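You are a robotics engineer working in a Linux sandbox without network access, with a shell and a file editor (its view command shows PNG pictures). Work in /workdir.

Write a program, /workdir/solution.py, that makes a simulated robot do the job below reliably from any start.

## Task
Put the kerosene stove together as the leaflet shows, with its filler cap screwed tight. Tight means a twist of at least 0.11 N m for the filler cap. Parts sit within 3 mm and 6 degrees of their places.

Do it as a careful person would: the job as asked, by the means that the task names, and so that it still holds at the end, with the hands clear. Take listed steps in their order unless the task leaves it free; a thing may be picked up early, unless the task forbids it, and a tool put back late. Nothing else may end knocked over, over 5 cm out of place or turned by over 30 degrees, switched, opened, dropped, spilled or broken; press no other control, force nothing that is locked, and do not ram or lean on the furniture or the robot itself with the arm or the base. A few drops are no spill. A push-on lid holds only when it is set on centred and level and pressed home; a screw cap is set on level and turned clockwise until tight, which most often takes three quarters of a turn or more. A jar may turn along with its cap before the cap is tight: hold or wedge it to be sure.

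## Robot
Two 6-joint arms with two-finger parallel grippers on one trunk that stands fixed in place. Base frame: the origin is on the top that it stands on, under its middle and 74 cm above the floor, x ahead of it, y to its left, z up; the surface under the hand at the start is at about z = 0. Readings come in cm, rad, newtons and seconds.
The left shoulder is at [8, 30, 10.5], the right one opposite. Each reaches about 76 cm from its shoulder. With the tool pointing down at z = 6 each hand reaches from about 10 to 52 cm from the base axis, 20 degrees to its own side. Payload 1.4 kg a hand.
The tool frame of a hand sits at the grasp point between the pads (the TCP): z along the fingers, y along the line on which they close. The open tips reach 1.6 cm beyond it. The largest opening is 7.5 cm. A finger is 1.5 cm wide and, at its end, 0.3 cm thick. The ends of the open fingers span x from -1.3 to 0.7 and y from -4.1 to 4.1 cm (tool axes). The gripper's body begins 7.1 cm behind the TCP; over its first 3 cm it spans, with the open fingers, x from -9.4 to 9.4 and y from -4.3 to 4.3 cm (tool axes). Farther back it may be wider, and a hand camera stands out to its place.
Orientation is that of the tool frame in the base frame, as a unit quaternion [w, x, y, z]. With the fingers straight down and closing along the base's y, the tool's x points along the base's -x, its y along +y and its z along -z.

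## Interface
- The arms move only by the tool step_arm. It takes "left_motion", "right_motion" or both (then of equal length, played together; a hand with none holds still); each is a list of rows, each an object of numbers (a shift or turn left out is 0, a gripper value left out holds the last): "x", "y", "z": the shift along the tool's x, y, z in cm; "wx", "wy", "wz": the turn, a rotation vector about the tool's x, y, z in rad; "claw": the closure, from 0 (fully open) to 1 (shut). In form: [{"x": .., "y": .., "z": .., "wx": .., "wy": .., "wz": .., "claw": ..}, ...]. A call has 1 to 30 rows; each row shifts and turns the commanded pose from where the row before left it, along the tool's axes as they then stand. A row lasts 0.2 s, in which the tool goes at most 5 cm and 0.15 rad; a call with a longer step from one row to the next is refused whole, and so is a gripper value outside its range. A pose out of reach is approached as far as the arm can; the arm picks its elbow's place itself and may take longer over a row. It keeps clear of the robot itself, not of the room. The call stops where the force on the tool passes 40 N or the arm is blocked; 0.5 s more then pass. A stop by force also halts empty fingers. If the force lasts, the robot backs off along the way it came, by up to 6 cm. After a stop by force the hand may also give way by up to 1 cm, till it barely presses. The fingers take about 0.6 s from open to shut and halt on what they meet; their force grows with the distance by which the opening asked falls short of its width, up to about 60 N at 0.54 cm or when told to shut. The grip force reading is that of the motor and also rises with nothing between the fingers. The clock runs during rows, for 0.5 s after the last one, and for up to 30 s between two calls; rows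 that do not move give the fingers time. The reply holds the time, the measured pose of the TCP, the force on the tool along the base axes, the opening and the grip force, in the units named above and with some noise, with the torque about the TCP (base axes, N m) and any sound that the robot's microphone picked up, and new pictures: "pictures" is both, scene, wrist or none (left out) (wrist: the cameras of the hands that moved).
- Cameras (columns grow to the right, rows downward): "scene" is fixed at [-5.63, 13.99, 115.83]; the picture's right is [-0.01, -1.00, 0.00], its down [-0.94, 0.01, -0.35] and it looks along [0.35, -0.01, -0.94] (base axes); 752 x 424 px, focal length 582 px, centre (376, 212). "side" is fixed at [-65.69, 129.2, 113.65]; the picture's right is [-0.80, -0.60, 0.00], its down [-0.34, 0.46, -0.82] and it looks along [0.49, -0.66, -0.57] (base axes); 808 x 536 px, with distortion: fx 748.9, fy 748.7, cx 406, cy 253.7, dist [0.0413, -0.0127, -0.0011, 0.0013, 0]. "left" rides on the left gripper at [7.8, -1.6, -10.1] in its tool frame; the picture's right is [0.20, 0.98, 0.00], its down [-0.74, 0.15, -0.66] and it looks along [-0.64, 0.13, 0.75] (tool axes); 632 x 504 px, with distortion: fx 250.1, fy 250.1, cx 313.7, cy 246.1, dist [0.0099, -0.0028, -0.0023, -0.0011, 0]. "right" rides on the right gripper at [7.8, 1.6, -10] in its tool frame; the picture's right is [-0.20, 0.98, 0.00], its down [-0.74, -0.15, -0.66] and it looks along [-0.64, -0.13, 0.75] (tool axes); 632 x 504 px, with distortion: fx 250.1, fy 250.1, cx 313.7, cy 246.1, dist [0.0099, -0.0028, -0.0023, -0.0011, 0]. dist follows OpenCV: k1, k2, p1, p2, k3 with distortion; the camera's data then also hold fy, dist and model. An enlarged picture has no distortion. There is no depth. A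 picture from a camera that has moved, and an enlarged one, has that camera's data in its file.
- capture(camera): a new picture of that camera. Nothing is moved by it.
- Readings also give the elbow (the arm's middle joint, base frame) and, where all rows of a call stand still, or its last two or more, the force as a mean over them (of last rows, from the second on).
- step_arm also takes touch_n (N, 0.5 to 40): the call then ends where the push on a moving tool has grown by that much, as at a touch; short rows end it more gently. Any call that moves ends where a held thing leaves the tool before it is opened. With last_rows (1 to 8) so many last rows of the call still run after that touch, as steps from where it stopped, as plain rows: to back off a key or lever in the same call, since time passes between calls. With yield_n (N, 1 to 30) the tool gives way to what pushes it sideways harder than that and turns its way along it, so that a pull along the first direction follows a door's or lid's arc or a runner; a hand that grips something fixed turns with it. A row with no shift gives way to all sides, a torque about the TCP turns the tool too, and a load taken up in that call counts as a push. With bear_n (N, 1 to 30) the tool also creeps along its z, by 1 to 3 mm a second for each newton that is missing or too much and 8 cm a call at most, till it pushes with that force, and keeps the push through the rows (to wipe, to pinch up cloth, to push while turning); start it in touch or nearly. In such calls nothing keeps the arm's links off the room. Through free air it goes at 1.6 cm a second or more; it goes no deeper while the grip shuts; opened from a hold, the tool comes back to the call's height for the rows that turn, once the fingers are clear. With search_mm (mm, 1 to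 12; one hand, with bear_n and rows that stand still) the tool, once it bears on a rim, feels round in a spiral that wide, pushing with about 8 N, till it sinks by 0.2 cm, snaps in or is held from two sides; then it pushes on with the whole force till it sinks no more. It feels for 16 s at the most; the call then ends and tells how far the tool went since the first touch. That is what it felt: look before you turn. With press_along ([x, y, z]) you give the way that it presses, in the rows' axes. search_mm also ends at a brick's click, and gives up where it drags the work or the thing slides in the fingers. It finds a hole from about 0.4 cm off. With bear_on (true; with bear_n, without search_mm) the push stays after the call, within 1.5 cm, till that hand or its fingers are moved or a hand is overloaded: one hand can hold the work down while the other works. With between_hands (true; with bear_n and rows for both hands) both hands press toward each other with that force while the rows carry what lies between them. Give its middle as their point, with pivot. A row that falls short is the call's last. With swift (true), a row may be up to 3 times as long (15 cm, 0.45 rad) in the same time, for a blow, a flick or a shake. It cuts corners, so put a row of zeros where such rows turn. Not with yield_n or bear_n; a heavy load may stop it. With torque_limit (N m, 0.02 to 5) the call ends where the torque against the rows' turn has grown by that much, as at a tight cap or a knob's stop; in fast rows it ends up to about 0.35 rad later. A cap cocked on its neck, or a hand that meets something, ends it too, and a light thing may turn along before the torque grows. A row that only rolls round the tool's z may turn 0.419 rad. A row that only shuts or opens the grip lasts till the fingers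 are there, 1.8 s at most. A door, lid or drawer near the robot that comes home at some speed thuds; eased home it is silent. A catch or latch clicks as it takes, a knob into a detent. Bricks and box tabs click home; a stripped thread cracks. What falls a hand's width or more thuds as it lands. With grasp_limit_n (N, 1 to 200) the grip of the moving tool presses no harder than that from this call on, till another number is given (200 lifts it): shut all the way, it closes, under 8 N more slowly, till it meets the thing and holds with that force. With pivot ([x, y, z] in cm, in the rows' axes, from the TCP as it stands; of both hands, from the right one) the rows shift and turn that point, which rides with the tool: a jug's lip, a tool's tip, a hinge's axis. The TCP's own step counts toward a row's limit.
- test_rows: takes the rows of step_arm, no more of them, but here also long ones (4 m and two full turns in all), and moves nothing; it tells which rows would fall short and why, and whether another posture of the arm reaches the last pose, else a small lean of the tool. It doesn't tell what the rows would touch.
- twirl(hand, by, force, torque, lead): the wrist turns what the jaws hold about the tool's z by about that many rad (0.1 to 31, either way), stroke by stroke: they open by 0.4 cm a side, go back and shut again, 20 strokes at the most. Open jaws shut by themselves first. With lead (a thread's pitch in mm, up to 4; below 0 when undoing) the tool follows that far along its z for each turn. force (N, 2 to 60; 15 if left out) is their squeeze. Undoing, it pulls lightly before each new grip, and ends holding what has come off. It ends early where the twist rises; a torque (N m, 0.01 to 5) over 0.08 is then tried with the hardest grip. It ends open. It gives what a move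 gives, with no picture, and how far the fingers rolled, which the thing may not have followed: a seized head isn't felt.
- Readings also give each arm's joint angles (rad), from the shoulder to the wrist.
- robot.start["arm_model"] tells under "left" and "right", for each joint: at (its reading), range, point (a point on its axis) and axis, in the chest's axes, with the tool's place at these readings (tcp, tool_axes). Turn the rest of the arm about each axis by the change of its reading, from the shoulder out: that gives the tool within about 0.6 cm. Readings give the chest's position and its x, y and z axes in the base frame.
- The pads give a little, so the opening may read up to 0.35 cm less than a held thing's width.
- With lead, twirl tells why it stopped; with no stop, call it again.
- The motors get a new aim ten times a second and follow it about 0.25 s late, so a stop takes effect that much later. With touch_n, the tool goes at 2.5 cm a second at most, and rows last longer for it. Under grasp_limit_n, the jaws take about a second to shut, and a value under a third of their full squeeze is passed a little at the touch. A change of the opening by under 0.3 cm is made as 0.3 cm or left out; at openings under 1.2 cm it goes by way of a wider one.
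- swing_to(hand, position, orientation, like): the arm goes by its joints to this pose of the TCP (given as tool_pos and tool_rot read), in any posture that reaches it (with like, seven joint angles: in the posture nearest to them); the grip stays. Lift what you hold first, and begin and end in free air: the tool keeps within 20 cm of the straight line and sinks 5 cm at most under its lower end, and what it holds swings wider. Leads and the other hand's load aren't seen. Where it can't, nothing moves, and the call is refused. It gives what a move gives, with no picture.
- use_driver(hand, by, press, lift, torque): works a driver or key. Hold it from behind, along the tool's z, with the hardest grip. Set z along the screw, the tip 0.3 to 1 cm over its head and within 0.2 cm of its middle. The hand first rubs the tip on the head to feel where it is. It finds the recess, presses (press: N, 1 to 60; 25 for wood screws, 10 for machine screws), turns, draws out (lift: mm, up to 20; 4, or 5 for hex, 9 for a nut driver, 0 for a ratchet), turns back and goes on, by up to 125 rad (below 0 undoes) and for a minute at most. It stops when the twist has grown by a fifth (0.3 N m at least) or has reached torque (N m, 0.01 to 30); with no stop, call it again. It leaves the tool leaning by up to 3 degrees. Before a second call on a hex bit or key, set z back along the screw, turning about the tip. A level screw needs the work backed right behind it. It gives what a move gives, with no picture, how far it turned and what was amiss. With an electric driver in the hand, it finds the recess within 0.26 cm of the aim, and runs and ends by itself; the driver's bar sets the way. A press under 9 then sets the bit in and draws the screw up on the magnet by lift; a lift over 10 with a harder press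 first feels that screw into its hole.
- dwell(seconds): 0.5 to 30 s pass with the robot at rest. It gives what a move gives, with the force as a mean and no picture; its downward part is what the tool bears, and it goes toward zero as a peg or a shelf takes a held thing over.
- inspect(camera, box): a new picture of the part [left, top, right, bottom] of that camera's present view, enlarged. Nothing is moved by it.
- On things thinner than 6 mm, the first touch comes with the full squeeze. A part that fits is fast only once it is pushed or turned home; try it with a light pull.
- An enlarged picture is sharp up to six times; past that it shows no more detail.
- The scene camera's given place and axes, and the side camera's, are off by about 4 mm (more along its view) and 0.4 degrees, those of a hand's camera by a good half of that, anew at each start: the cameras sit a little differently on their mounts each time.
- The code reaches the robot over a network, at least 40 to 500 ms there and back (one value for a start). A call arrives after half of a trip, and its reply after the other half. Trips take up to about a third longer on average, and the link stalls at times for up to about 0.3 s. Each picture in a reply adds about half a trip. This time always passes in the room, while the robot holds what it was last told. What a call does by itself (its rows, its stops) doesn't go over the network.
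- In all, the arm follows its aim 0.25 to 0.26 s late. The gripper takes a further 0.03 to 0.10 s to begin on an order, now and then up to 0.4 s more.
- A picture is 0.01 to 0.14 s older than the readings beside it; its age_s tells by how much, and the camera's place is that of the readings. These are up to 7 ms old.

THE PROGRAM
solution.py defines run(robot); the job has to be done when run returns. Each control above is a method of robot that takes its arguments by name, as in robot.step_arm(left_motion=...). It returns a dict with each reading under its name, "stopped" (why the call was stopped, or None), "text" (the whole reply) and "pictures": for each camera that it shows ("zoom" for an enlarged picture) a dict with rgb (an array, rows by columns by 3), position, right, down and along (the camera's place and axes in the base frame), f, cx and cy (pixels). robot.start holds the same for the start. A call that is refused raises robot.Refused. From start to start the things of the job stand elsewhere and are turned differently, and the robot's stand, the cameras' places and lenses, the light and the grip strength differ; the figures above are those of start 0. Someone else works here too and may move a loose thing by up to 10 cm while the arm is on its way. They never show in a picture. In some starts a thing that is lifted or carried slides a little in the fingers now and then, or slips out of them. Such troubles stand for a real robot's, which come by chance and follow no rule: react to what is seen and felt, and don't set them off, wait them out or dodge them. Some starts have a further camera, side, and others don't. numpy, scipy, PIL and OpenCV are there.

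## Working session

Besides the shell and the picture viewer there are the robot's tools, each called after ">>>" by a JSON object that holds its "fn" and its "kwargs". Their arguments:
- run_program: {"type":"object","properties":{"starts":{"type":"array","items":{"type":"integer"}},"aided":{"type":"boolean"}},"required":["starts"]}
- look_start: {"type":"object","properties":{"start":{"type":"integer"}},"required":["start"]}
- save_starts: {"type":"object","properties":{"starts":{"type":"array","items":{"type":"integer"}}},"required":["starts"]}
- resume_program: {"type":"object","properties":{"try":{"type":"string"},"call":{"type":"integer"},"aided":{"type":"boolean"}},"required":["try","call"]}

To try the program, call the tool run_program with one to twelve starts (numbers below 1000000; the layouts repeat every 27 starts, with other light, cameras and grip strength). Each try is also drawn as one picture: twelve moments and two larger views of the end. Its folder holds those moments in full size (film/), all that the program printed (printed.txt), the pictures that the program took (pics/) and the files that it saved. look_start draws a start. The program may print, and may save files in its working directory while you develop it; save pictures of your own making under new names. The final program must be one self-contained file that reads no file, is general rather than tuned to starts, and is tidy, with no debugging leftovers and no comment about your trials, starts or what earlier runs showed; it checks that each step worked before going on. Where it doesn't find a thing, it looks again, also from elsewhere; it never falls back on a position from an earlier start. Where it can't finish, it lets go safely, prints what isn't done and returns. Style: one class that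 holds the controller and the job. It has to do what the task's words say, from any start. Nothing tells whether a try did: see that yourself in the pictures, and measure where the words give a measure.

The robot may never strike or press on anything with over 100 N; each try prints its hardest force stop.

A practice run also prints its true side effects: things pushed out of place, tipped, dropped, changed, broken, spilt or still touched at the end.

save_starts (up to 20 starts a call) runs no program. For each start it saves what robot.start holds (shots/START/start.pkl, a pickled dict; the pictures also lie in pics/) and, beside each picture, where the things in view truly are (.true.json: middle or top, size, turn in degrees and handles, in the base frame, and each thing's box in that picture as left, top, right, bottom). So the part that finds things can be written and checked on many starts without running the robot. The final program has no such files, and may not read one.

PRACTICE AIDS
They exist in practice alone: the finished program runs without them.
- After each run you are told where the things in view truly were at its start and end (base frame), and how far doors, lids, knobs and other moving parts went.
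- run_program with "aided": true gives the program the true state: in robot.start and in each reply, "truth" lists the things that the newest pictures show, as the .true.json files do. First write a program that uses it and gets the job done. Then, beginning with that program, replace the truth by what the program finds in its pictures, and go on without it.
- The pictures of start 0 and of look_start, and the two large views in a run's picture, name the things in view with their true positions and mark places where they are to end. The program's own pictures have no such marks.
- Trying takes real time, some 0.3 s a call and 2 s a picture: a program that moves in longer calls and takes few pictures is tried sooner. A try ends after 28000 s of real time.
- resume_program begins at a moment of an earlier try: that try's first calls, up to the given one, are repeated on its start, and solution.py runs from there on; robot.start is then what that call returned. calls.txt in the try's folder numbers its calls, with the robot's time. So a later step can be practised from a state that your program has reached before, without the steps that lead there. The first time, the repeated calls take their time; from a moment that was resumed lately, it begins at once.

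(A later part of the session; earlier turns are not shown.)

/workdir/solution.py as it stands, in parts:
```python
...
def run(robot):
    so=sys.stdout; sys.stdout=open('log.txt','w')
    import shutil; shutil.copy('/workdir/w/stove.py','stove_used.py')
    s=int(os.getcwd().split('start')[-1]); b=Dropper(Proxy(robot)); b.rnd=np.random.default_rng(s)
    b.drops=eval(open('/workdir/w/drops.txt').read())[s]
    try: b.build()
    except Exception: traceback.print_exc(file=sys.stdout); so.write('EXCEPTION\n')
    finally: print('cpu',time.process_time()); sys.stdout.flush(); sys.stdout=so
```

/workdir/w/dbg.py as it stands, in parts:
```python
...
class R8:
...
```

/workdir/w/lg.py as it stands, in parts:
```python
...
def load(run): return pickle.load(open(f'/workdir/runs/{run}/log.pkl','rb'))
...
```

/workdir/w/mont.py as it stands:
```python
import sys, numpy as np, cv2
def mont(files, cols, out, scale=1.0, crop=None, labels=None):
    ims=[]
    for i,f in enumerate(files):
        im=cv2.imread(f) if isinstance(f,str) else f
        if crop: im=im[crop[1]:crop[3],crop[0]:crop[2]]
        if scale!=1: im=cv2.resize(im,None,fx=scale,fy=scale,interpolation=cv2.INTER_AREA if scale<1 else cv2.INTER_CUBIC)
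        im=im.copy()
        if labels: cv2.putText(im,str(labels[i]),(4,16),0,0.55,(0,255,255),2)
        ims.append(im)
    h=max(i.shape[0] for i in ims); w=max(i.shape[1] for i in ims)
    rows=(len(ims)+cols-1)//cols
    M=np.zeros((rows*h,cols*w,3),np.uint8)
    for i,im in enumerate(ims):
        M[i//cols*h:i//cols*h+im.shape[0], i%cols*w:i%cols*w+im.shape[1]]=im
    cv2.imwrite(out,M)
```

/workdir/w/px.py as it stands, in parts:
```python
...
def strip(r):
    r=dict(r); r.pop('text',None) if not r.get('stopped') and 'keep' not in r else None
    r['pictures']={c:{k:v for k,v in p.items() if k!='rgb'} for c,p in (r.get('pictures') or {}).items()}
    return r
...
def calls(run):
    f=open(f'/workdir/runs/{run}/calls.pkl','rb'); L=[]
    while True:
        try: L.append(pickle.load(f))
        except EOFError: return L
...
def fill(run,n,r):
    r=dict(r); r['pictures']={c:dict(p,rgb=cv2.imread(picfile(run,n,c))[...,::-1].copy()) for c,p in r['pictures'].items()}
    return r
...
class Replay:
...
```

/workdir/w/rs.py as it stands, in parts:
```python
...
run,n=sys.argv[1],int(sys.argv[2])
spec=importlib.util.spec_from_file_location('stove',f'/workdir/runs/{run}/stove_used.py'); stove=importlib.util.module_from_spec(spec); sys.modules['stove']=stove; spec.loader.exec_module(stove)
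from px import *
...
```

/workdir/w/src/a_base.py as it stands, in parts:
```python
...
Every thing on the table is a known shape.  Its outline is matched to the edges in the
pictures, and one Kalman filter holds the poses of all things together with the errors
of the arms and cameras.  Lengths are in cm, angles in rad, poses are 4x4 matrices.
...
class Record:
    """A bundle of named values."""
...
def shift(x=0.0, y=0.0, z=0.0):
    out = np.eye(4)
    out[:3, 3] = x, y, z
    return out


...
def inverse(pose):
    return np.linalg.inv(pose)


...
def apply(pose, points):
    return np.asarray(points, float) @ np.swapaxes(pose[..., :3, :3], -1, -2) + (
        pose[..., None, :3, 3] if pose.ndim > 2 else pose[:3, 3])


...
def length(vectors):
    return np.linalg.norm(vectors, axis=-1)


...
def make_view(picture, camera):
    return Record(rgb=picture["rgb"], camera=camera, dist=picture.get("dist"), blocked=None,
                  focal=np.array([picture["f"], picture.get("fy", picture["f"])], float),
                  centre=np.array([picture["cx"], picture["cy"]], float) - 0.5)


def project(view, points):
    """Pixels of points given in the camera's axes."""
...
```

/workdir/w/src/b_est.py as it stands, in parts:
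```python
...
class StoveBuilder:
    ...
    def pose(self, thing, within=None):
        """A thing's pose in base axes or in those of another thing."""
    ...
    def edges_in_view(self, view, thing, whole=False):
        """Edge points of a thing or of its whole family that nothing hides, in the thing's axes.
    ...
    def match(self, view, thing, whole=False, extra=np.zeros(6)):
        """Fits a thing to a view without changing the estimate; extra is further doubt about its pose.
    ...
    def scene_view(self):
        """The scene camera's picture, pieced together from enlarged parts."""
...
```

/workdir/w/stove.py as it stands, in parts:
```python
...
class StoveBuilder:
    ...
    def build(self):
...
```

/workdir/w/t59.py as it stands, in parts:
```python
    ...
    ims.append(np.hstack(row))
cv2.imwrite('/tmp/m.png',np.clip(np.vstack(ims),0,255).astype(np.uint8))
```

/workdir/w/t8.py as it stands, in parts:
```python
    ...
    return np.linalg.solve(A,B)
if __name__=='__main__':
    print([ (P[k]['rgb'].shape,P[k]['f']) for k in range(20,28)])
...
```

>>> {"fn": "run_program", "kwargs": {"starts": [3,9,18,24,11,25,4,22], "aided": true}}

```text
start 3: the program ran to its end; ended at 1226 s after 666 calls; force stops 0; side effects: none; picture: runs/019_start3/film.png
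truly, at the start (base frame, cm): stove tank middle [40.9, 19.7, 5.2], turned -82.0 degrees; wick tube middle [22.7, -7.0, 4.0], turned -94.0 degrees; wick tube middle [22.4, -10.6, 4.0], turned -94.0 degrees; wick tube middle [22.2, -14.2, 4.0], turned -94.0 degrees; wick tube middle [21.9, -17.8, 4.0], turned -94.0 degrees; wick tube middle [27.1, -7.4, 4.0], turned -94.0 degrees; wick tube middle [26.8, -11.0, 4.0], turned -94.0 degrees; wick tube middle [26.6, -14.5, 4.0], turned -94.0 degrees; wick tube middle [26.3, -18.1, 4.0], turned -94.0 degrees; draught drum middle [42.6, -8.7, 3.9], turned -11.0 degrees; wide burner sleeve middle [27.6, -28.8, 4.9], turned 82.0 degrees; narrow burner sleeve middle [10.8, -3.8, 5.7], turned 166.0 degrees; flame spreader middle [21.4, 4.5, 1.5], turned -79.0 degrees; stove leg middle [23.0, 46.4, 8.3], turned -90.0 degrees; stove leg middle [23.0, 42.4, 8.3], turned -90.0 degrees; stove leg middle [23.0, 38.4, 8.3], turned -90.0 degrees
truly, at the end (base frame, cm): stove tank middle [40.9, 19.7, 5.2], turned -82.0 degrees; wick tube middle [22.7, -7.0, 4.0], turned -94.0 degrees; wick tube middle [22.5, -10.6, 4.0], turned -94.0 degrees; wick tube middle [22.3, -14.2, 4.0], turned -94.0 degrees; wick tube middle [42.0, 23.8, 9.4], turned 90.0 degrees; wick tube middle [27.1, -7.3, 4.0], turned -94.0 degrees; wick tube middle [26.9, -10.9, 4.0], turned -94.0 degrees; wick tube middle [26.6, -14.5, 4.0], turned -94.0 degrees; wick tube middle [34.4, -21.2, 0.6], turned 129.0 degrees; draught drum middle [42.6, -8.7, 3.9], turned -11.0 degrees; wide burner sleeve middle [27.6, -28.8, 4.9], turned 82.0 degrees; narrow burner sleeve middle [10.8, -3.8, 5.7], turned 166.0 degrees; flame spreader middle [21.4, 4.5, 1.5], turned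 -79.0 degrees; stove leg middle [22.6, 56.4, 0.7], turned 135.0 degrees; stove leg middle [34.7, 27.6, 13.7], turned -158.0 degrees; stove leg middle [17.1, 22.1, 0.7], turned 42.0 degrees

start 9: the program ran to its end; ended at 325 s after 378 calls; force stops 0; side effects: none; picture: runs/019_start9/film.png
truly, at the start (base frame, cm): stove tank middle [39.7, 31.8, 5.2], turned 91.0 degrees; wick tube middle [19.6, 11.8, 4.0], turned -93.0 degrees; wick tube middle [19.4, 8.2, 4.0], turned -93.0 degrees; wick tube middle [19.3, 4.6, 4.0], turned -93.0 degrees; wick tube middle [19.1, 1.0, 4.0], turned -93.0 degrees; wick tube middle [24.0, 11.6, 4.0], turned -93.0 degrees; wick tube middle [23.8, 8.0, 4.0], turned -93.0 degrees; wick tube middle [23.7, 4.4, 4.0], turned -93.0 degrees; wick tube middle [23.5, 0.8, 4.0], turned -93.0 degrees; draught drum middle [44.6, 7.9, 3.9], turned -88.0 degrees; wide burner sleeve middle [27.3, -14.4, 4.9], turned -147.0 degrees; narrow burner sleeve middle [51.7, -7.2, 5.7], turned -69.0 degrees; flame spreader middle [19.1, 37.0, 1.5], turned -25.0 degrees; stove leg middle [2.5, 52.7, 8.3], turned -54.0 degrees; stove leg middle [4.8, 49.4, 8.3], turned -54.0 degrees; stove leg middle [7.1, 46.2, 8.3], turned -54.0 degrees
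truly, at the end (base frame, cm): stove tank middle [39.7, 31.8, 5.2], turned 91.0 degrees; wick tube middle [19.6, 11.8, 4.0], turned -93.0 degrees; wick tube middle [19.4, 8.2, 4.0], turned -93.0 degrees; wick tube middle [19.3, 4.6, 4.0], turned -93.0 degrees; wick tube middle [19.1, 1.0, 4.0], turned -93.0 degrees; wick tube middle [23.8, 12.0, 4.0], turned -97.0 degrees; wick tube middle [11.3, -4.1, 0.6], turned 2.0 degrees; wick tube middle [23.7, 4.5, 4.0], turned -92.0 degrees; wick tube middle [23.5, 0.8, 4.0], turned -93.0 degrees; draught drum middle [44.6, 7.9, 3.9], turned -88.0 degrees; wide burner sleeve middle [27.3, -14.4, 4.9], turned -147.0 degrees; narrow burner sleeve middle [51.7, -7.2, 5.7], turned -69.0 degrees; flame spreader middle [19.1, 37.0, 1.5], turned -25.0 degrees; stove leg middle [-2.6, 48.4, 2.7], turned -69.0 degrees; stove leg middle [29.7, 31.6, 13.7], turned -104.0 degrees; stove leg middle [7.2, 41.7, 0.7], turned 105.0 degrees

start 18: the program ran to its end; ended at 1816 s after 943 calls; force stops 0; side effects: none; picture: runs/019_start18/film.png
truly, at the start (base frame, cm): stove tank middle [32.5, -23.4, 5.2], turned -81.0 degrees; wick tube middle [12.5, -48.1, 4.0], turned -89.0 degrees; wick tube middle [12.6, -51.6, 4.0], turned -89.0 degrees; wick tube middle [12.6, -55.2, 4.0], turned -89.0 degrees; wick tube middle [12.7, -58.8, 4.0], turned -89.0 degrees; wick tube middle [16.9, -48.0, 4.0], turned -89.0 degrees; wick tube middle [17.0, -51.6, 4.0], turned -89.0 degrees; wick tube middle [17.0, -55.2, 4.0], turned -89.0 degrees; wick tube middle [17.1, -58.8, 4.0], turned -89.0 degrees; draught drum middle [48.9, -49.4, 3.9], turned -86.0 degrees; wide burner sleeve middle [38.8, -74.7, 4.9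], turned -64.0 degrees; narrow burner sleeve middle [23.9, -44.2, 5.7], turned -76.0 degrees; flame spreader middle [17.7, -67.8, 1.5], turned -59.0 degrees; stove leg middle [11.3, -1.8, 8.3], turned -84.0 degrees; stove leg middle [11.7, -5.7, 8.3], turned -84.0 degrees; stove leg middle [12.2, -9.7, 8.3], turned -84.0 degrees
truly, at the end (base frame, cm): stove tank middle [32.5, -23.4, 5.2], turned -81.0 degrees; wick tube middle [12.6, -48.0, 4.0], turned -90.0 degrees; wick tube middle [12.6, -51.6, 4.0], turned -90.0 degrees; wick tube middle [12.6, -55.2, 4.0], turned -90.0 degrees; wick tube middle [13.8, -58.9, 3.2], turned -10.0 degrees; wick tube middle [17.0, -48.0, 4.0], turned -90.0 degrees; wick tube middle [17.0, -51.6, 4.0], turned -90.0 degrees; wick tube middle [17.0, -55.2, 4.0], turned -90.0 degrees; wick tube middle [17.0, -58.8, 4.0], turned -90.0 degrees; draught drum middle [48.9, -49.4, 3.9], turned -86.0 degrees; wide burner sleeve middle [38.8, -74.7, 4.9], turned -64.0 degrees; narrow burner sleeve middle [23.9, -44.2, 5.7], turned -76.0 degrees; flame spreader middle [17.7, -67.8, 1.5], turned -59.0 degrees; stove leg middle [26.3, -15.6, 13.7], turned 65.0 degrees; stove leg middle [42.4, -21.8, 13.7], turned 72.0 degrees; stove leg middle [28.9, -32.7, 13.7], turned -126.0 degrees

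start 24: the program ran to its end; ended at 495 s after 250 calls; force stops 0; side effects: none; picture: runs/019_start24/film.png
truly, at the start (base frame, cm): stove tank middle [38.7, -6.6, 5.2], turned -88.0 degrees; wick tube middle [20.0, -31.4, 4.0], turned -89.0 degrees; wick tube middle [20.0, -35.0, 4.0], turned -89.0 degrees; wick tube middle [20.1, -38.6, 4.0], turned -89.0 degrees; wick tube middle [20.1, -42.2, 4.0], turned -89.0 degrees; wick tube middle [24.4, -31.4, 4.0], turned -89.0 degrees; wick tube middle [24.4, -35.0, 4.0], turned -89.0 degrees; wick tube middle [24.5, -38.6, 4.0], turned -89.0 degrees; wick tube middle [24.5, -42.2, 4.0], turned -89.0 degrees; draught drum middle [45.5, -28.5, 3.9], turned -90.0 degrees; wide burner sleeve middle [43.7, -49.7, 4.9], turned -7.0 degrees; narrow burner sleeve middle [16.4, -22.5, 5.7], turned -8.0 degrees; flame spreader middle [14.8, -5.0, 1.5], turned -49.0 degrees; stove leg middle [16.4, 12.8, 8.3], turned -114.0 degrees; stove leg middle [14.7, 9.1, 8.3], turned -114.0 degrees; stove leg middle [13.1, 5.5, 8.3], turned -114.0 degrees
truly, at the end (base frame, cm): stove tank middle [38.7, -6.6, 5.2], turned -88.0 degrees; wick tube middle [20.0, -31.4, 4.0], turned -89.0 degrees; wick tube middle [20.0, -35.0, 4.0], turned -89.0 degrees; wick tube middle [20.1, -38.6, 4.0], turned -89.0 degrees; wick tube middle [20.1, -42.2, 4.0], turned -89.0 degrees; wick tube middle [24.4, -31.4, 4.0], turned -89.0 degrees; wick tube middle [24.4, -35.0, 4.0], turned -89.0 degrees; wick tube middle [34.4, -35.6, 0.6], turned -148.0 degrees; wick tube middle [24.5, -42.2, 4.0], turned -89.0 degrees; draught drum middle [49.1, -35.2, 3.9], turned -89.0 degrees; wide burner sleeve middle [43.7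, -49.7, 4.9], turned -7.0 degrees; narrow burner sleeve middle [16.4, -22.5, 5.7], turned -8.0 degrees; flame spreader middle [14.7, -4.9, 1.5], turned -47.0 degrees; stove leg middle [15.7, -0.4, 1.5], turned -75.0 degrees; stove leg middle [14.7, 9.2, 8.3], turned -114.0 degrees; stove leg middle [11.2, -1.2, 0.7], turned -52.0 degrees

start 11: the program ran to its end; ended at 1004 s after 578 calls; force stops 0; side effects: none; picture: runs/019_start11/film.png
truly, at the start (base frame, cm): stove tank middle [35.1, 14.6, 5.2], turned -86.0 degrees; wick tube middle [14.9, -10.9, 4.0], turned -98.0 degrees; wick tube middle [14.4, -14.5, 4.0], turned -98.0 degrees; wick tube middle [13.8, -18.0, 4.0], turned -98.0 degrees; wick tube middle [13.3, -21.6, 4.0], turned -98.0 degrees; wick tube middle [19.2, -11.6, 4.0], turned -98.0 degrees; wick tube middle [18.7, -15.1, 4.0], turned -98.0 degrees; wick tube middle [18.2, -18.7, 4.0], turned -98.0 degrees; wick tube middle [17.7, -22.3, 4.0], turned -98.0 degrees; draught drum middle [45.9, -9.7, 3.9], turned -88.0 degrees; wide burner sleeve middle [34.2, -32.3, 4.9], turned -6.0 degrees; narrow burner sleeve middle [29.3, -4.1, 5.7], turned 169.0 degrees; flame spreader middle [10.6, -0.5, 1.5], turned 93.0 degrees; stove leg middle [20.7, 47.9, 8.3], turned -100.0 degrees; stove leg middle [20.0, 44.0, 8.3], turned -100.0 degrees; stove leg middle [19.3, 40.0, 8.3], turned -100.0 degrees
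truly, at the end (base frame, cm): stove tank middle [35.1, 14.6, 5.2], turned -86.0 degrees; wick tube middle [14.9, -11.0, 4.0], turned -97.0 degrees; wick tube middle [14.4, -14.5, 4.0], turned -97.0 degrees; wick tube middle [14.0, -18.1, 4.0], turned -97.0 degrees; wick tube middle [13.5, -21.7, 4.0], turned -97.0 degrees; wick tube middle [19.3, -11.5, 4.0], turned -97.0 degrees; wick tube middle [18.8, -15.1, 4.0], turned -97.0 degrees; wick tube middle [18.3, -18.7, 4.0], turned -97.0 degrees; wick tube middle [19.5, -19.6, 5.8], turned -98.0 degrees; draught drum middle [45.9, -9.7, 3.9], turned -88.0 degrees; wide burner sleeve middle [34.2, -32.3, 4.9], turned -6.0 degrees; narrow burner sleeve middle [29.3, -4.1, 5.7], turned 169.0 degrees; flame spreader middle [10.6, -0.5, 1.5], turned 93.0 degrees; stove leg middle [34.0, 43.0, 1.8], turned 99.0 degrees; stove leg middle [45.1, 15.3, 13.7], turned -127.0 degrees; stove leg middle [30.7, 5.6, 13.7], turned -49.0 degrees

start 25: the program ran to its end; ended at 360 s after 237 calls; force stops 0; side effects: none; picture: runs/019_start25/film.png
truly, at the start (base frame, cm): stove tank middle [34.7, 4.7, 5.2], turned -97.0 degrees; wick tube middle [27.6, -12.5, 4.0], turned -87.0 degrees; wick tube middle [27.8, -16.1, 4.0], turned -87.0 degrees; wick tube middle [27.9, -19.7, 4.0], turned -87.0 degrees; wick tube middle [28.1, -23.3, 4.0], turned -87.0 degrees; wick tube middle [32.0, -12.3, 4.0], turned -87.0 degrees; wick tube middle [32.2, -15.9, 4.0], turned -87.0 degrees; wick tube middle [32.3, -19.5, 4.0], turned -87.0 degrees; wick tube middle [32.5, -23.1, 4.0], turned -87.0 degrees; draught drum middle [46.5, -19.6, 3.9], turned -77.0 degrees; wide burner sleeve middle [51.9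, -43.1, 4.9], turned -143.0 degrees; narrow burner sleeve middle [24.2, -36.5, 5.7], turned -23.0 degrees; flame spreader middle [9.3, -10.0, 1.5], turned -87.0 degrees; stove leg middle [19.6, 38.0, 8.3], turned -80.0 degrees; stove leg middle [20.3, 34.0, 8.3], turned -80.0 degrees; stove leg middle [21.0, 30.1, 8.3], turned -80.0 degrees
truly, at the end (base frame, cm): stove tank middle [34.7, 4.7, 5.2], turned -97.0 degrees; wick tube middle [27.6, -12.5, 4.0], turned -87.0 degrees; wick tube middle [27.8, -16.1, 4.0], turned -87.0 degrees; wick tube middle [27.9, -19.7, 4.0], turned -87.0 degrees; wick tube middle [28.1, -23.3, 4.0], turned -87.0 degrees; wick tube middle [32.0, -12.3, 4.0], turned -87.0 degrees; wick tube middle [32.5, -17.2, 3.2], turned 88.0 degrees; wick tube middle [32.2, -19.8, 4.0], turned -84.0 degrees; wick tube middle [32.5, -23.1, 4.0], turned -87.0 degrees; draught drum middle [46.5, -19.6, 3.9], turned -77.0 degrees; wide burner sleeve middle [51.9, -43.1, 4.9], turned -143.0 degrees; narrow burner sleeve middle [24.2, -36.5, 5.7], turned -23.0 degrees; flame spreader middle [9.3, -10.0, 1.5], turned -87.0 degrees; stove leg middle [31.1, 36.5, 2.0], turned 70.0 degrees; stove leg middle [29.8, 30.7, 2.8], turned -98.0 degrees; stove leg middle [21.0, 30.1, 8.3], turned -80.0 degrees

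start 4: the program ran to its end; ended at 340 s after 381 calls; force stops 0; side effects: none; picture: runs/019_start4/film.png
truly, at the start (base frame, cm): stove tank middle [36.8, 14.5, 5.2], turned -91.0 degrees; wick tube middle [18.6, -10.3, 4.0], turned -80.0 degrees; wick tube middle [19.2, -13.8, 4.0], turned -80.0 degrees; wick tube middle [19.9, -17.4, 4.0], turned -80.0 degrees; wick tube middle [20.5, -20.9, 4.0], turned -80.0 degrees; wick tube middle [22.9, -9.5, 4.0], turned -80.0 degrees; wick tube middle [23.5, -13.1, 4.0], turned -80.0 degrees; wick tube middle [24.2, -16.6, 4.0], turned -80.0 degrees; wick tube middle [24.8, -20.1, 4.0], turned -80.0 degrees; draught drum middle [44.6, -10.9, 3.9], turned -90.0 degrees; wide burner sleeve middle [41.0, -31.8, 4.9], turned 52.0 degrees; narrow burner sleeve middle [30.8, -2.4, 5.7], turned -92.0 degrees; flame spreader middle [15.8, 13.4, 1.5], turned 95.0 degrees; stove leg middle [18.8, 41.2, 8.3], turned -96.0 degrees; stove leg middle [18.4, 37.2, 8.3], turned -96.0 degrees; stove leg middle [18.0, 33.2, 8.3], turned -96.0 degrees
truly, at the end (base frame, cm): stove tank middle [36.8, 14.5, 5.2], turned -91.0 degrees; wick tube middle [18.5, -10.3, 4.0], turned -79.0 degrees; wick tube middle [19.2, -13.9, 4.0], turned -79.0 degrees; wick tube middle [19.8, -17.4, 4.0], turned -79.0 degrees; wick tube middle [20.5, -21.1, 4.0], turned -78.0 degrees; wick tube middle [22.8, -9.5, 4.0], turned -79.0 degrees; wick tube middle [23.5, -13.1, 4.0], turned -79.0 degrees; wick tube middle [24.2, -16.6, 4.0], turned -79.0 degrees; wick tube middle [24.8, -20.1, 4.0], turned -79.0 degrees; draught drum middle [36.8, 14.5, 12.7], turned -102.0 degrees; wide burner sleeve middle [36.8,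 14.4, 13.7], turned 88.0 degrees; narrow burner sleeve middle [55.9, -3.0, 2.8], turned 179.0 degrees; flame spreader middle [15.8, 13.4, 1.5], turned 95.0 degrees; stove leg middle [18.8, 41.2, 8.3], turned -96.0 degrees; stove leg middle [18.4, 37.2, 8.3], turned -96.0 degrees; stove leg middle [18.0, 33.2, 8.3], turned -96.0 degrees

start 22: the program ran to its end; ended at 663 s after 371 calls; force stops 0; side effects: none; picture: runs/019_start22/film.png
truly, at the start (base frame, cm): stove tank middle [38.2, -12.7, 5.2], turned -82.0 degrees; wick tube middle [25.5, -35.1, 4.0], turned -82.0 degrees; wick tube middle [26.0, -38.6, 4.0], turned -82.0 degrees; wick tube middle [26.5, -42.2, 4.0], turned -82.0 degrees; wick tube middle [27.0, -45.8, 4.0], turned -82.0 degrees; wick tube middle [29.9, -34.5, 4.0], turned -82.0 degrees; wick tube middle [30.4, -38.1, 4.0], turned -82.0 degrees; wick tube middle [30.9, -41.6, 4.0], turned -82.0 degrees; wick tube middle [31.4, -45.2, 4.0], turned -82.0 degrees; draught drum middle [45.2, -40.5, 3.9], turned -80.0 degrees; wide burner sleeve middle [45.1, -65.4, 4.9], turned -61.0 degrees; narrow burner sleeve middle [16.4, -47.9, 5.7], turned -129.0 degrees; flame spreader middle [13.0, -7.2, 1.5], turned 98.0 degrees; stove leg middle [21.3, 14.1, 8.3], turned -81.0 degrees; stove leg middle [22.0, 10.2, 8.3], turned -81.0 degrees; stove leg middle [22.6, 6.2, 8.3], turned -81.0 degrees
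truly, at the end (base frame, cm): stove tank middle [38.2, -12.6, 5.2], turned -82.0 degrees; wick tube middle [25.5, -35.1, 4.0], turned -82.0 degrees; wick tube middle [26.0, -38.6, 4.0], turned -82.0 degrees; wick tube middle [26.5, -42.2, 4.0], turned -82.0 degrees; wick tube middle [27.0, -45.8, 4.0], turned -82.0 degrees; wick tube middle [29.9, -34.5, 4.0], turned -82.0 degrees; wick tube middle [30.4, -38.1, 4.0], turned -82.0 degrees; wick tube middle [30.9, -41.6, 4.0], turned -82.0 degrees; wick tube middle [31.4, -45.2, 4.0], turned -82.0 degrees; draught drum middle [38.2, -12.8, 12.7], turned -12.0 degrees; wide burner sleeve middle [38.2, -12.7, 13.7], turned 24.0 degrees; narrow burner sleeve middle [38.1, -12.7, 14.5], turned -30.0 degrees; flame spreader middle [38.1, -12.8, 20.8], turned 79.0 degrees; stove leg middle [21.3, 14.1, 8.3], turned -81.0 degrees; stove leg middle [22.0, 10.2, 8.3], turned -81.0 degrees; stove leg middle [22.6, 6.2, 8.3], turned -81.0 degrees
```

```bash
cd /workdir/w; cat > dr.py <<'E'
import re,sys
for s in sys.argv[2:]:
    print('##',s); last=[]; seek=0
    for l in open(f'/workdir/runs/{sys.argv[1]}_start{s}/log.txt'):
        if 'SEEK' in l: seek+=1
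        m=re.match(r'\[(\d+)\]',l)
        if re.search('DROP|TROUBLE|=====|Error|seated| find ',l) and (not m or int(m[1])>30):
            t=re.sub(r'stopped in row \d+ \(\w+ hand\): |; the commanded.*|TEXT step_arm| t \d+\.\d+|=====|TROUBLE ','',re.sub(' +',' ',l.strip()))[:100]
            if 'left the tool' in t and 'DROP' in last[-1]: continue
            if 'seated' in t: t=t.split('seated')[0]+'seated '+t.split()[-1]
            k=re.sub(r'[-\d. \[\]]','',t)
            if last[-8:].count(k)<2: print('  ',f'(seek {seek})' if seek else '',t)
            last.append(k); seek=0
E
python3 dr.py 019 3 9 18 24 11 25 4 22
```

```text
## 3
    [41] DROP wick tube [ 24.03 -16.12 11.01]
    [57] find wick tube [ 1.13 -1.32 -1.33 40.06 -18.6 0.6 ]
    [57]  wick tube right 23.63 tilt -1.5 w 1.2 RELAY [8.9 6. ]
    [81] seated False
    [81]  wick tube left 5.07 tilt 1.2 w 1.2
    [128] seated True
    [128]  wick tube left 3.01 tilt 0.65 w 1.2
    [141] DROP wick tube [ 27.67 -15.53 8.67]
    [157] find wick tube [ 1.46 -0.68 -0.68 36.62 -18.71 0.6 ]
    [157]  wick tube right 15.56 tilt -1.5 w 1.2 RELAY [8.9 6. ]
    [161] the wick tube lies otherwise
    [176] find wick tube [ 1.46 -0.69 -0.69 36.62 -18.72 0.6 ]
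    [176]  wick tube right 17.97 tilt -1.5 w 1.2 RELAY [8.9 6. ]
    [179] the wick tube lies otherwise
    [333] GIVEN UP the wick tube could not be put in place
    [333]  leg left 3.71 tilt 0.65 w 1.4
    [341] DROP leg [23.96 45.25 8.83]
    [356] find leg [ 0.73 1.76 1.76 17.77 50.67 0.7 ]
    [356]  leg left 3.72 tilt 0.65 w 1.4
    [362] DROP leg [24.76 35.63 10.65]
    [377] find leg [ 1.49 0.6 0.6 12.24 27.51 0.7 ]
    [462] the left arm fell short
    [487] seated True
    [491] the leg lies otherwise
    [508] the leg lies otherwise
    [666] GIVEN UP the leg could not be put in place
## 9
    [44] DROP wick tube [24.89 11.57 8.99]
    [60] find wick tube [ 1.02 1.46 1.46 26.45 9.17 0.6 ]
    [60]  wick tube left 24.38 tilt -1.5 w 1.2 RELAY [12. -6.1]
    [86] seated True
    [86]  wick tube left 4.55 tilt -0.8 w 1.2
    [90] the wick tube lies otherwise
    [105] no way to take the wick tube to its place
    [115] no way to take the wick tube to its place
    [185] GIVEN UP the wick tube could not be put in place
    [185]  leg left 3.45 tilt 0.5 w 1.4
    [193] DROP leg [13.97 47.41 11.81]
    [208] find leg [ 1.32 -1.02 -1.02 15.17 44.54 0.7 ]
    [208]  leg left 3.26 tilt 0.5 w 1.4
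    [214] DROP leg [ 6.78 52.11 9.25]
    [229] find leg [ 1.34 -0.98 -0.98 3.23 50.1 0.7 ]
    [231] the leg lies otherwise
    [264] seated True
    [264] no way to take the leg to its place
    [278] no way to take the leg to its place
    [378] GIVEN UP the leg could not be put in place
## 18
    [38] DROP wick tube [ 14.06 -53.31 7.55]
    [53] find wick tube [ 0.66 1.81 1.81 0.44 -51. 0.6 ]
    [53]  wick tube right 14.92 tilt -1.5 w 1.2 RELAY [26.19203102 -2.19203102]
    [55] the wick tube lies otherwise
    [69] find wick tube [ 1.5 -0.54 -0.54 4.75 -45.96 0.6 ]
    [69]  wick tube right 5.59 tilt 1.05 w 1.2
    [71] the wick tube lies otherwise
    [85]  wick tube right 8.22 tilt 1.05 w 1.2
    [213] GIVEN UP the wick tube could not be put in place
    [213]  leg right 3.14 tilt 0.65 w 1.4
    [220] DROP leg [14.34 -6.63 10.32]
    [236] find leg [ 0.43 -1.98 -1.98 26.85 -1.14 0.7 ]
    [236]  leg right 3.36 tilt 0.85 w 1.4
    [244] DROP leg [13.87 -7.14 8.4 ]
    [260] find leg [ 1.04 -1.44 -1.44 12.96 -8.35 0.7 ]
    [278] seated True
    [278]  leg left 5.47 tilt -1.0 w 1.4
    [284] the leg lies otherwise
    [298]  leg left 4.44 tilt 1.55 w 1.4
    [357] the leg does not go in
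    [426] the leg does not go in
    [439]  leg left 10.79 tilt 1.55 w 1.4 RELAY [21.80276516 -5.19723484]
    [448] seated True
    [452] the leg lies otherwise
    [506] seated True
    [506]  leg right 22.93 tilt -1.5 w 1.4 RELAY [34.35 -0. ]
    [511] the leg lies otherwise
    [526]  leg right 19.78 tilt -1.25 w 1.4 RELAY [0. 0.]
    [537] the fingers missed the leg
    [570]  leg right 6.02 tilt 1.35 w 1.4
    [612] seated True
    [612]  plate right 4.22 tilt 0.65 w 5.95
    [613] the right arm fell short
    [628]  plate right 5.07 tilt 0.65 w 5.95
    [649] seated True
    [649]  support right 5.15 tilt 0.65 w 4.3
    [657] DROP support [21.1 8.16 7.95]
    [673] find support [ 1.51 -0.51 -0.51 24.58 8.33 0.56]
    [673]  support right 4.36 tilt 0.65 w 1.12
    [681] DROP support [18.56 15.4 6.63]
    [697] find support [ 0. -0. 2.57 29.77 29.38 0. ]
    [734] seated True
    [738] the support is not where it was
    [753]  support left 16.02 tilt 1.05 w 4.3
    [807] seated True
    [807] the support does not sit in its place
    [822]  support left 17.0 tilt 1.35 w 4.3
    [830] the right hand finds no place to look from
    [858] seated True
    [858] no way to take the support to its place
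    [873] no way to take the support to its place
    [943] GIVEN UP the support could not be put in place
## 24
    [38] DROP wick tube [ 25.51 -35.4 8.91]
    [53] find wick tube [ 1.53 0.42 0.42 32.27 -32.08 0.6 ]
    [53] no way to take the wick tube to its place
    [63] no way to take the wick tube to its place
    [153] GIVEN UP the wick tube could not be put in place
    [153]  leg right 3.43 tilt 0.85 w 1.4
    [162] DROP leg [17.27 6. 11.7 ]
    [178] find leg [ 1.45 -0.7 -0.7 17.45 3.74 0.7 ]
    [178]  leg left 3.28 tilt 0.65 w 1.4
    [186] DROP leg [19.71 11.87 10.09]
    [202] find leg False
   (seek 19) [248] GIVEN UP the leg is nowhere to be seen
## 11
    [31]  wick tube left 3.63 tilt 0.65 w 1.2
    [46] DROP wick tube [ 18.45 -19.1 9.19]
    [62] find wick tube False
   (seek 1) [64]  wick tube right 3.37 tilt 0.5 w 1.2
    [68] the wick tube is not where it was
    [82] find wick tube [ 0.73 -1.76 -1.76 -1.39 25.1 0.6 ]
    [82] no way to take the wick tube to its place
    [92] no way to take the wick tube to its place
    [172] GIVEN UP the wick tube could not be put in place
    [172]  leg left 3.35 tilt 0.5 w 1.4
    [174] the leg is not where it was
    [188] find leg False
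   (seek 1) [190]  leg left 2.87 tilt 0.65 w 1.4
    [197] DROP leg [20.87 43.55 7.11]
    [212] find leg False
    [225] DROP leg [23.08 36.41 9.13]
    [240] find leg [ 0.9 -1.6 -1.6 32.63 35.11 0.7 ]
    [242] the leg is not where it was
    [256] find leg False
    [300] seated True
    [382] the leg does not go in
    [430] seated True
    [430] the leg does not sit in its place
    [446] the leg is not where it was
    [460] find leg [ 0.43 -1.99 -1.99 27.37 25.2 0.7 ]
    [477] seated True
    [481] the leg lies otherwise
    [495] find leg False
   (seek 14) [524] no way to take the leg to its place
    [538] no way to take the leg to its place
    [578] GIVEN UP the leg could not be put in place
## 25
    [38] DROP wick tube [ 33.02 -13.39 7.28]
    [53] find wick tube [ 1.24 1.16 1.16 30.38 -16.81 3. ]
    [53] no way to take the wick tube to its place
    [63] no way to take the wick tube to its place
    [153] GIVEN UP the wick tube could not be put in place
    [153]  leg left 3.92 tilt 0.65 w 1.4
    [159] DROP leg [18.63 37.47 12. ]
    [174] find leg [ 1.3 -1.06 -1.06 77.44 29.16 0.7 ]
    [174]  leg left 4.08 tilt 0.65 w 1.4
    [181] DROP leg [20.45 32.82 10.51]
    [196] find leg False
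   (seek 19) [235] GIVEN UP the leg is nowhere to be seen
## 4
    [31]  cap left 4.39 tilt 0 w 3.1
    [39] DROP cap [22.09 22.08 5.69]
    [54] find cap [ 0. -0. -0. 23.43 18.81 0. ]
    [54] no way to take the cap to its place
    [64] no way to take the cap to its place
    [154] GIVEN UP the cap could not be put in place
    [154]  drum left 3.55 tilt 0.5 w 0.3
    [162] DROP drum [45.03 -7.01 5.17]
    [178] find drum [-0. -0. 0. 45.67 -5.97 -0. ]
    [178]  drum left 3.61 tilt 0.5 w 0.3
    [198] seated True
    [198]  wide sleeve right 3.78 tilt 0.85 w 0.3
    [207] DROP wide sleeve [ 39.38 -26.68 6.26]
    [222] find wide sleeve [ 0. -0. 0. 35.47 -25.66 -0.01]
    [222]  wide sleeve right 3.95 tilt 0.85 w 0.3
    [238] seated True
    [238]  narrow sleeve left 3.28 tilt 0.85 w 5.64
    [249] DROP narrow sleeve [30.35 2.37 7.22]
    [265] find narrow sleeve [ 0.11 -2.17 -2.17 55.57 -9.62 2.82]
    [265]  narrow sleeve left 13.57 tilt -0.8 w 5.64 RELAY [36. -9.]
    [268] the narrow sleeve lies otherwise
    [283] find narrow sleeve [ 0.08 -2.18 -2.19 55.61 -8.87 2.82]
    [283]  narrow sleeve left 17.15 tilt -1.25 w 5.64 RELAY [ 40.03050865 -13.03050865]
    [286] the narrow sleeve lies otherwise
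    [301] no way to take the narrow sleeve to its place
    [311] no way to take the narrow sleeve to its place
    [381] GIVEN UP the narrow sleeve could not be put in place
## 22
    [31]  cap right 5.83 tilt 0.45 w 3.1
    [41] DROP cap [11.28 12.46 3.95]
    [57] find cap [ 0. -0. -0. 11.38 12.42 -0. ]
    [57]  cap right 6.43 tilt 0.15 w 3.1
    [104] seated True
    [104]  drum right 2.26 tilt 0.35 w 0.3
    [114] DROP drum [ 45.26 -40.15 6.89]
    [130] find drum [ 0. -0. -0. 44.81 -40.18 0. ]
    [130]  drum right 3.01 tilt 0.2 w 0.3
    [145] seated True
    [145]  wide sleeve right 2.78 tilt 0.65 w 0.3
    [157] DROP wide sleeve [ 43.16 -62.76 4.9 ]
    [172] find wide sleeve [ 0. 0. 0.01 40.39 -59.82 -0.01]
    [172]  wide sleeve right 3.39 tilt 0.85 w 0.3
    [194] seated True
    [194]  narrow sleeve right 2.6 tilt 0.65 w 5.64
    [201] DROP narrow sleeve [ 18.16 -47.18 5.56]
    [216] find narrow sleeve [ 0.11 2.17 2.17 15.36 -62.6 2.81]
    [216]  narrow sleeve right 10.86 tilt -0.8 w 5.64 RELAY [ -6. -54.]
    [218] the narrow sleeve lies otherwise
    [232]  narrow sleeve right 4.74 tilt 1.05 w 5.64
    [234] the narrow sleeve lies otherwise
    [248] find narrow sleeve [ 0.11 2.17 2.17 15.36 -62.62 2.81]
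    [248]  narrow sleeve right 11.84 tilt -0.8 w 5.64 RELAY [ -6. -54.]
    [310] seated True
    [310]  narrow sleeve right 2.43 tilt 0.65 w 5.64
    [330] seated True
    [330]  spreader right 2.4 tilt 0.5 w 1.58
    [338] DROP spreader [15.29 -7.82 3.49]
    [354] find spreader [ 0. -0. 0. 14.67 -7.83 0. ]
    [354]  spreader right 3.11 tilt 0.5 w 1.58
```

```bash
cd /workdir/w && mkdir -p /workdir/cases && cat > mk.py <<'E'
"""mk.py RUN..: replays with the run's code and saves the state at each find of a lost thing, and each failed plan"""
import sys,importlib.util,pickle,io,contextlib,os
sys.path.insert(0,'/workdir/w')
run=sys.argv[1]
spec=importlib.util.spec_from_file_location('stove',f'/workdir/runs/{run}/stove_used.py'); stove=importlib.util.module_from_spec(spec); sys.modules['stove']=stove; spec.loader.exec_module(stove)
from px import *
spec=importlib.util.spec_from_file_location('sol',f'/workdir/runs/{run}/solution.py'); sol=importlib.util.module_from_spec(spec); spec.loader.exec_module(sol)
Base=getattr(sol,'Dropper',stove.StoveBuilder)
def dump(b,name,**k):
    r=b.robot; b.robot=None; c=b.__class__; b.__class__=stove.StoveBuilder
    pickle.dump(dict(b=b,n=r.n,run=run,**k),open(f'/workdir/cases/{name}_{run}_{r.n:03d}.pkl','wb')); b.__class__=c; b.robot=r
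seen={}
class B(Base):
    def find(b,view,thing):
        if thing.last.any():
            key=(id(thing),view.camera is b.scene,sys._getframe(1).f_code.co_name); seen[key]=seen.get(key,0)+1
            if seen[key]<=(1 if key[1] else 3): dump(b,'find',thing=thing,camera=view.camera,blocked=view.blocked,by=key[2])
        return super().find(view,thing)
    def plan(b,things,seats):
        key=('plan',things[0].kind)
        try: return super().plan(things,seats)
        except stove.Trouble:
            if key not in seen: dump(b,'plan',things=things,seats=seats)
            seen[key]=1; raise
s=int(run.split('start')[1]); b=B(Replay(run)); b.rnd=np.random.default_rng(s); b.drops=eval(open('/workdir/w/drops.txt').read()).get(s)
b.__dict__.pop('finish',None)
with contextlib.redirect_stdout(io.StringIO()):
    try: b.build()
    except End as e: pass
print(run,b.robot.n,len(b.robot.L))
E
time (printf '019_start%s\n' 18 3 9 24 11 25 4 22 | xargs -P2 -n1 python3 mk.py); ls ../cases | wc -l; python3 - <<'E'
from px import *
L=calls('019_start24'); print([t for t in L[44][2].get('truth',[])][:9] or [ (i,c[0]) for i,c in enumerate(L[:60]) if c[2].get('truth')])
E
```

```text
019_start3 666 667
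019_start18 943 944
019_start9 378 379
019_start24 250 251
019_start25 237 238
Still running in the background as job /tmp/bash_jobs.1000/7a91b66c8088 (pid 2961).
```

```bash
cd /workdir/w && tail -2 /tmp/bash_jobs.1000/7a91b66c8088/stdout | cut -c1-900; ls ../cases | tr '\n' ' ' | sed 's/_019_start/:/g; s/.pkl//g'
```

```text
83
[{'name': 'stove tank', 'centre': [38.7, -6.6, 5.2], 'size': [24.0, 24.0, 10.4], 'yaw': -88.0, 'tilt': 0, 'foot_top_z': [0.0, 10.4]}, {'name': 'wick tube', 'centre': [20.0, -31.4, 4.0], 'size': [1.2, 1.2, 6.3], 'yaw': -89.0, 'tilt': 0, 'foot_top_z': [0.8, 7.1]}, {'name': 'wick tube', 'centre': [20.0, -35.0, 4.0], 'size': [1.2, 1.2, 6.3], 'yaw': -89.0, 'tilt': 0, 'foot_top_z': [0.8, 7.1]}, {'name': 'wick tube', 'centre': [20.1, -38.6, 4.0], 'size': [1.2, 1.2, 6.3], 'yaw': -89.0, 'tilt': 0, 'foot_top_z': [0.8, 7.1]}, {'name': 'wick tube', 'centre': [20.1, -42.2, 4.0], 'size': [1.2, 1.2, 6.3], 'yaw': -89.0, 'tilt': 0, 'foot_top_z': [0.8, 7.1]}, {'name': 'wick tube', 'centre': [24.4, -31.4, 4.0], 'size': [1.2, 1.2, 6.3], 'yaw': -89.0, 'tilt': 0, 'foot_top_z': [0.8, 7.1]}, {'name': 'wick tube', 'centre': [24.4, -35.0, 4.0], 'size': [1.2, 1.2, 6.3], 'yaw': -89.0, 'tilt': 0, 'foot_top_z': [0.8,
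find:11_062 find:11_064 find:11_188 find:11_190 find:11_212 find:11_214 find:11_216 find:11_218 find:11_240 find:11_304 find:11_462 find:11_481 find:18_053 find:18_055 find:18_071 find:18_087 find:18_236 find:18_260 find:18_284 find:18_301 find:18_452 find:18_511 find:18_529 find:18_555 find:18_673 find:18_697 find:18_753 find:18_757 find:18_825 find:22_057 find:22_130 find:22_172 find:22_216 find:22_218 find:22_234 find:22_250 find:22_354 find:24_053 find:24_178 find:24_202 find:24_204 find:24_206 find:24_208 find:25_053 find:25_174 find:25_196 find:25_198 find:25_200 find:25_202 find:3_057 find:3_061 find:3_087 find:3_157 find:3_161 find:3_179 find:3_196 find:3_356 find:3_377 find:3_491 find:3_508 find:3_524 find:3_540 find:4_054 find:4_178 find:4_222 find:4_265 find:4_268 find:4_286 find:9_060 find:9_063 find:9_090 find:9_208 find:9_229 find:9_231 plan:11_082 plan:11_524 plan:18_858 plan:24_053 plan:25_053 plan:4_054 plan:4_301 plan:9_105 plan:9_264 
```

```bash
cd /workdir/w && cat > cs.py <<'E'
from dbg import *
import io,contextlib
_L={}
def case(name,kind='find',batch='019'):
    s,n=name.split('_'); d=pickle.load(open(f'/workdir/cases/{kind}_{batch}_start{s}_{n}.pkl','rb')); b=d['b']; run,n=d['run'],d['n']
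    L=_L.setdefault(run,None) or calls(run); _L[run]=L
    i=max(k for k in range(n+1) if L[k][0]=='capture' and L[k][1]['camera']=='scene')
    d['truth']=L[i][2].get('truth',[])
    if kind=='plan' or d['camera'] is b.scene:
        b.robot=R8([(L[k][0],L[k][1],fill(run,k,L[k][2])) for k in [0]+list(range(i,i+10))]); v=b.scene_view()
    else:
        v=make_view(list(fill(run,n,L[n][2])['pictures'].values())[0],d['camera']); v.blocked=d['blocked']
    b.robot=None; d['view']=v
    return Record(**d)
def odd(c,kind):
    k={'leg':'stove leg','narrow sleeve':'narrow burner sleeve'}.get(kind,kind)
    return [t for t in c.truth if t['name']==k and (t['tilt']>8 or 1.2<t['foot_top_z'][0]<5)]
def crop(c,things,at,half,size=330,label=''):
    b,v=c.b,c.view; P=apply(inverse(b.pose(v.camera)),at); u=project(v,P); r=half*v.focal[0]/max(P[2],5); k=size/2/r
    M=np.array([[k,0,size/2-k*u[0]],[0,k,size/2-k*u[1]]]); im=cv2.warpAffine(v.rgb[...,::-1].copy(),M,(size,size),flags=cv2.INTER_CUBIC)
    for t in things:
        Q,_,_=b.edges_in_view(v,t)
        for w in project(v,apply(b.pose(t,v.camera),Q))@M[:,:2].T+M[:,2]: cv2.circle(im,(int(w[0]*8),int(w[1]*8)),6,(0,0,255),-1,cv2.LINE_AA,3)
        w=project(v,apply(b.pose(t,v.camera),(0,0,t.shape.height+.5)))@M[:,:2].T+M[:,2]; cv2.circle(im,(int(w[0]),int(w[1])),3,(255,128,0),-1)
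    cv2.putText(im,label,(3,14),0,.5,(255,255,255),1,cv2.LINE_AA); return im
def grid(ims,cols):
    ims=ims+[0*ims[0]]*(-len(ims)%cols); cv2.imwrite('/tmp/m.png',np.vstack([np.hstack(ims[i:i+cols]) for i in range(0,len(ims),cols)]))
if __name__=='__main__':
    ims=[]
    for name in sys.argv[1:]:
        c=case(name); b,t=c.b,c.thing; o=io.StringIO(); t0=time.time()
        with contextlib.redirect_stdout(o): ok=b.find(c.view,t)
        tr=sorted(odd(c,t.kind),key=lambda x:length(x['centre']-t.last)); mid=(b.pose(t)@shift(z=t.shape.height/2))[:3,3] if ok else None
        at=np.array(tr[0]['centre']) if tr else mid if ok else t.last
        if ok and tr: x=min(tr,key=lambda x:length(x['centre']-mid)); at=np.array(x['centre']) if length(x['centre']-mid)<4 else at
        print(name,t.kind,c.by,ok,mid,o.getvalue().split()[-1],[(x['centre'],x['tilt']) for x in tr],'%.0fs'%(time.time()-t0))
        ims.append(crop(c,[t]*ok,at,t.shape.height*.55+2.5,label=name))
    grid(ims,6)
E
python3 cs.py 11_062 11_240 18_053 18_260 18_697 24_053 24_178 24_202 25_053 25_174 25_196 3_057 3_356 3_377 4_054 4_265 9_060 9_229
```

```text
11_062 wick tube survey False None 0.5 [([19.5, -19.6, 5.8], 0)] 7s
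11_240 leg survey True [26.345 38.91   0.697] 0.58 [([24.5, 40.0, 3.2], 70), ([34.0, 43.0, 1.8], 101)] 16s
18_053 wick tube survey True [  2.447 -48.633   0.601] 0.6 [([13.8, -58.9, 3.2], 90)] 7s
18_260 leg survey True [ 5.991 -6.027  0.699] 0.54 [([6.3, -6.5, 4.8], 85), ([23.7, 5.6, 0.7], 90)] 16s
18_697 support survey True [29.776 29.383  1.877] 0.73 [] 6s
24_053 wick tube survey True [ 33.838 -34.755   0.591] 0.74 [([34.4, -35.6, 0.6], 90)] 7s
24_178 leg survey True [11.721 -0.866  0.706] 0.62 [([11.3, -1.4, 0.7], 90)] 16s
24_202 leg survey False None 0.49 [([15.7, -0.4, 1.5], 84), ([11.2, -1.2, 0.7], 90)] 14s
25_053 wick tube survey True [ 33.475 -17.017   2.998] 0.7 [([32.5, -17.2, 3.2], 90)] 7s
25_174 leg survey True [70.235 27.696  0.693] 0.6 [([31.1, 36.5, 2.0], 103)] 16s
25_196 leg survey False None 0.48 [([29.8, 30.7, 2.8], 100), ([31.1, 36.5, 2.0], 103)] 15s
3_057 wick tube survey True [ 36.996 -18.107   0.613] 0.67 [([37.2, -18.6, 0.6], 90)] 6s
3_356 leg survey True [22.999 55.834  0.697] 0.74 [([22.6, 56.4, 0.7], 90)] 12s
3_377 leg survey True [17.318 22.202  0.699] 0.6 [([17.1, 22.1, 0.7], 90), ([22.6, 56.4, 0.7], 90)] 15s
4_054 cap survey True [23.43  18.813  0.7  ] 0.8 [] 0s
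4_265 narrow sleeve survey True [54.987 -3.947  2.821] 0.53 [([55.9, -3.0, 2.8], 90)] 12s
9_060 wick tube survey True [29.361 10.222  0.598] 0.75 [([23.8, 12.0, 4.0], 10), ([29.1, 9.4, 0.6], 90)] 7s
9_229 leg survey True [-3.77  47.869  0.696] 0.6 [([-2.6, 48.4, 2.7], 110), ([7.2, 41.7, 0.7], 90)] 16s
```

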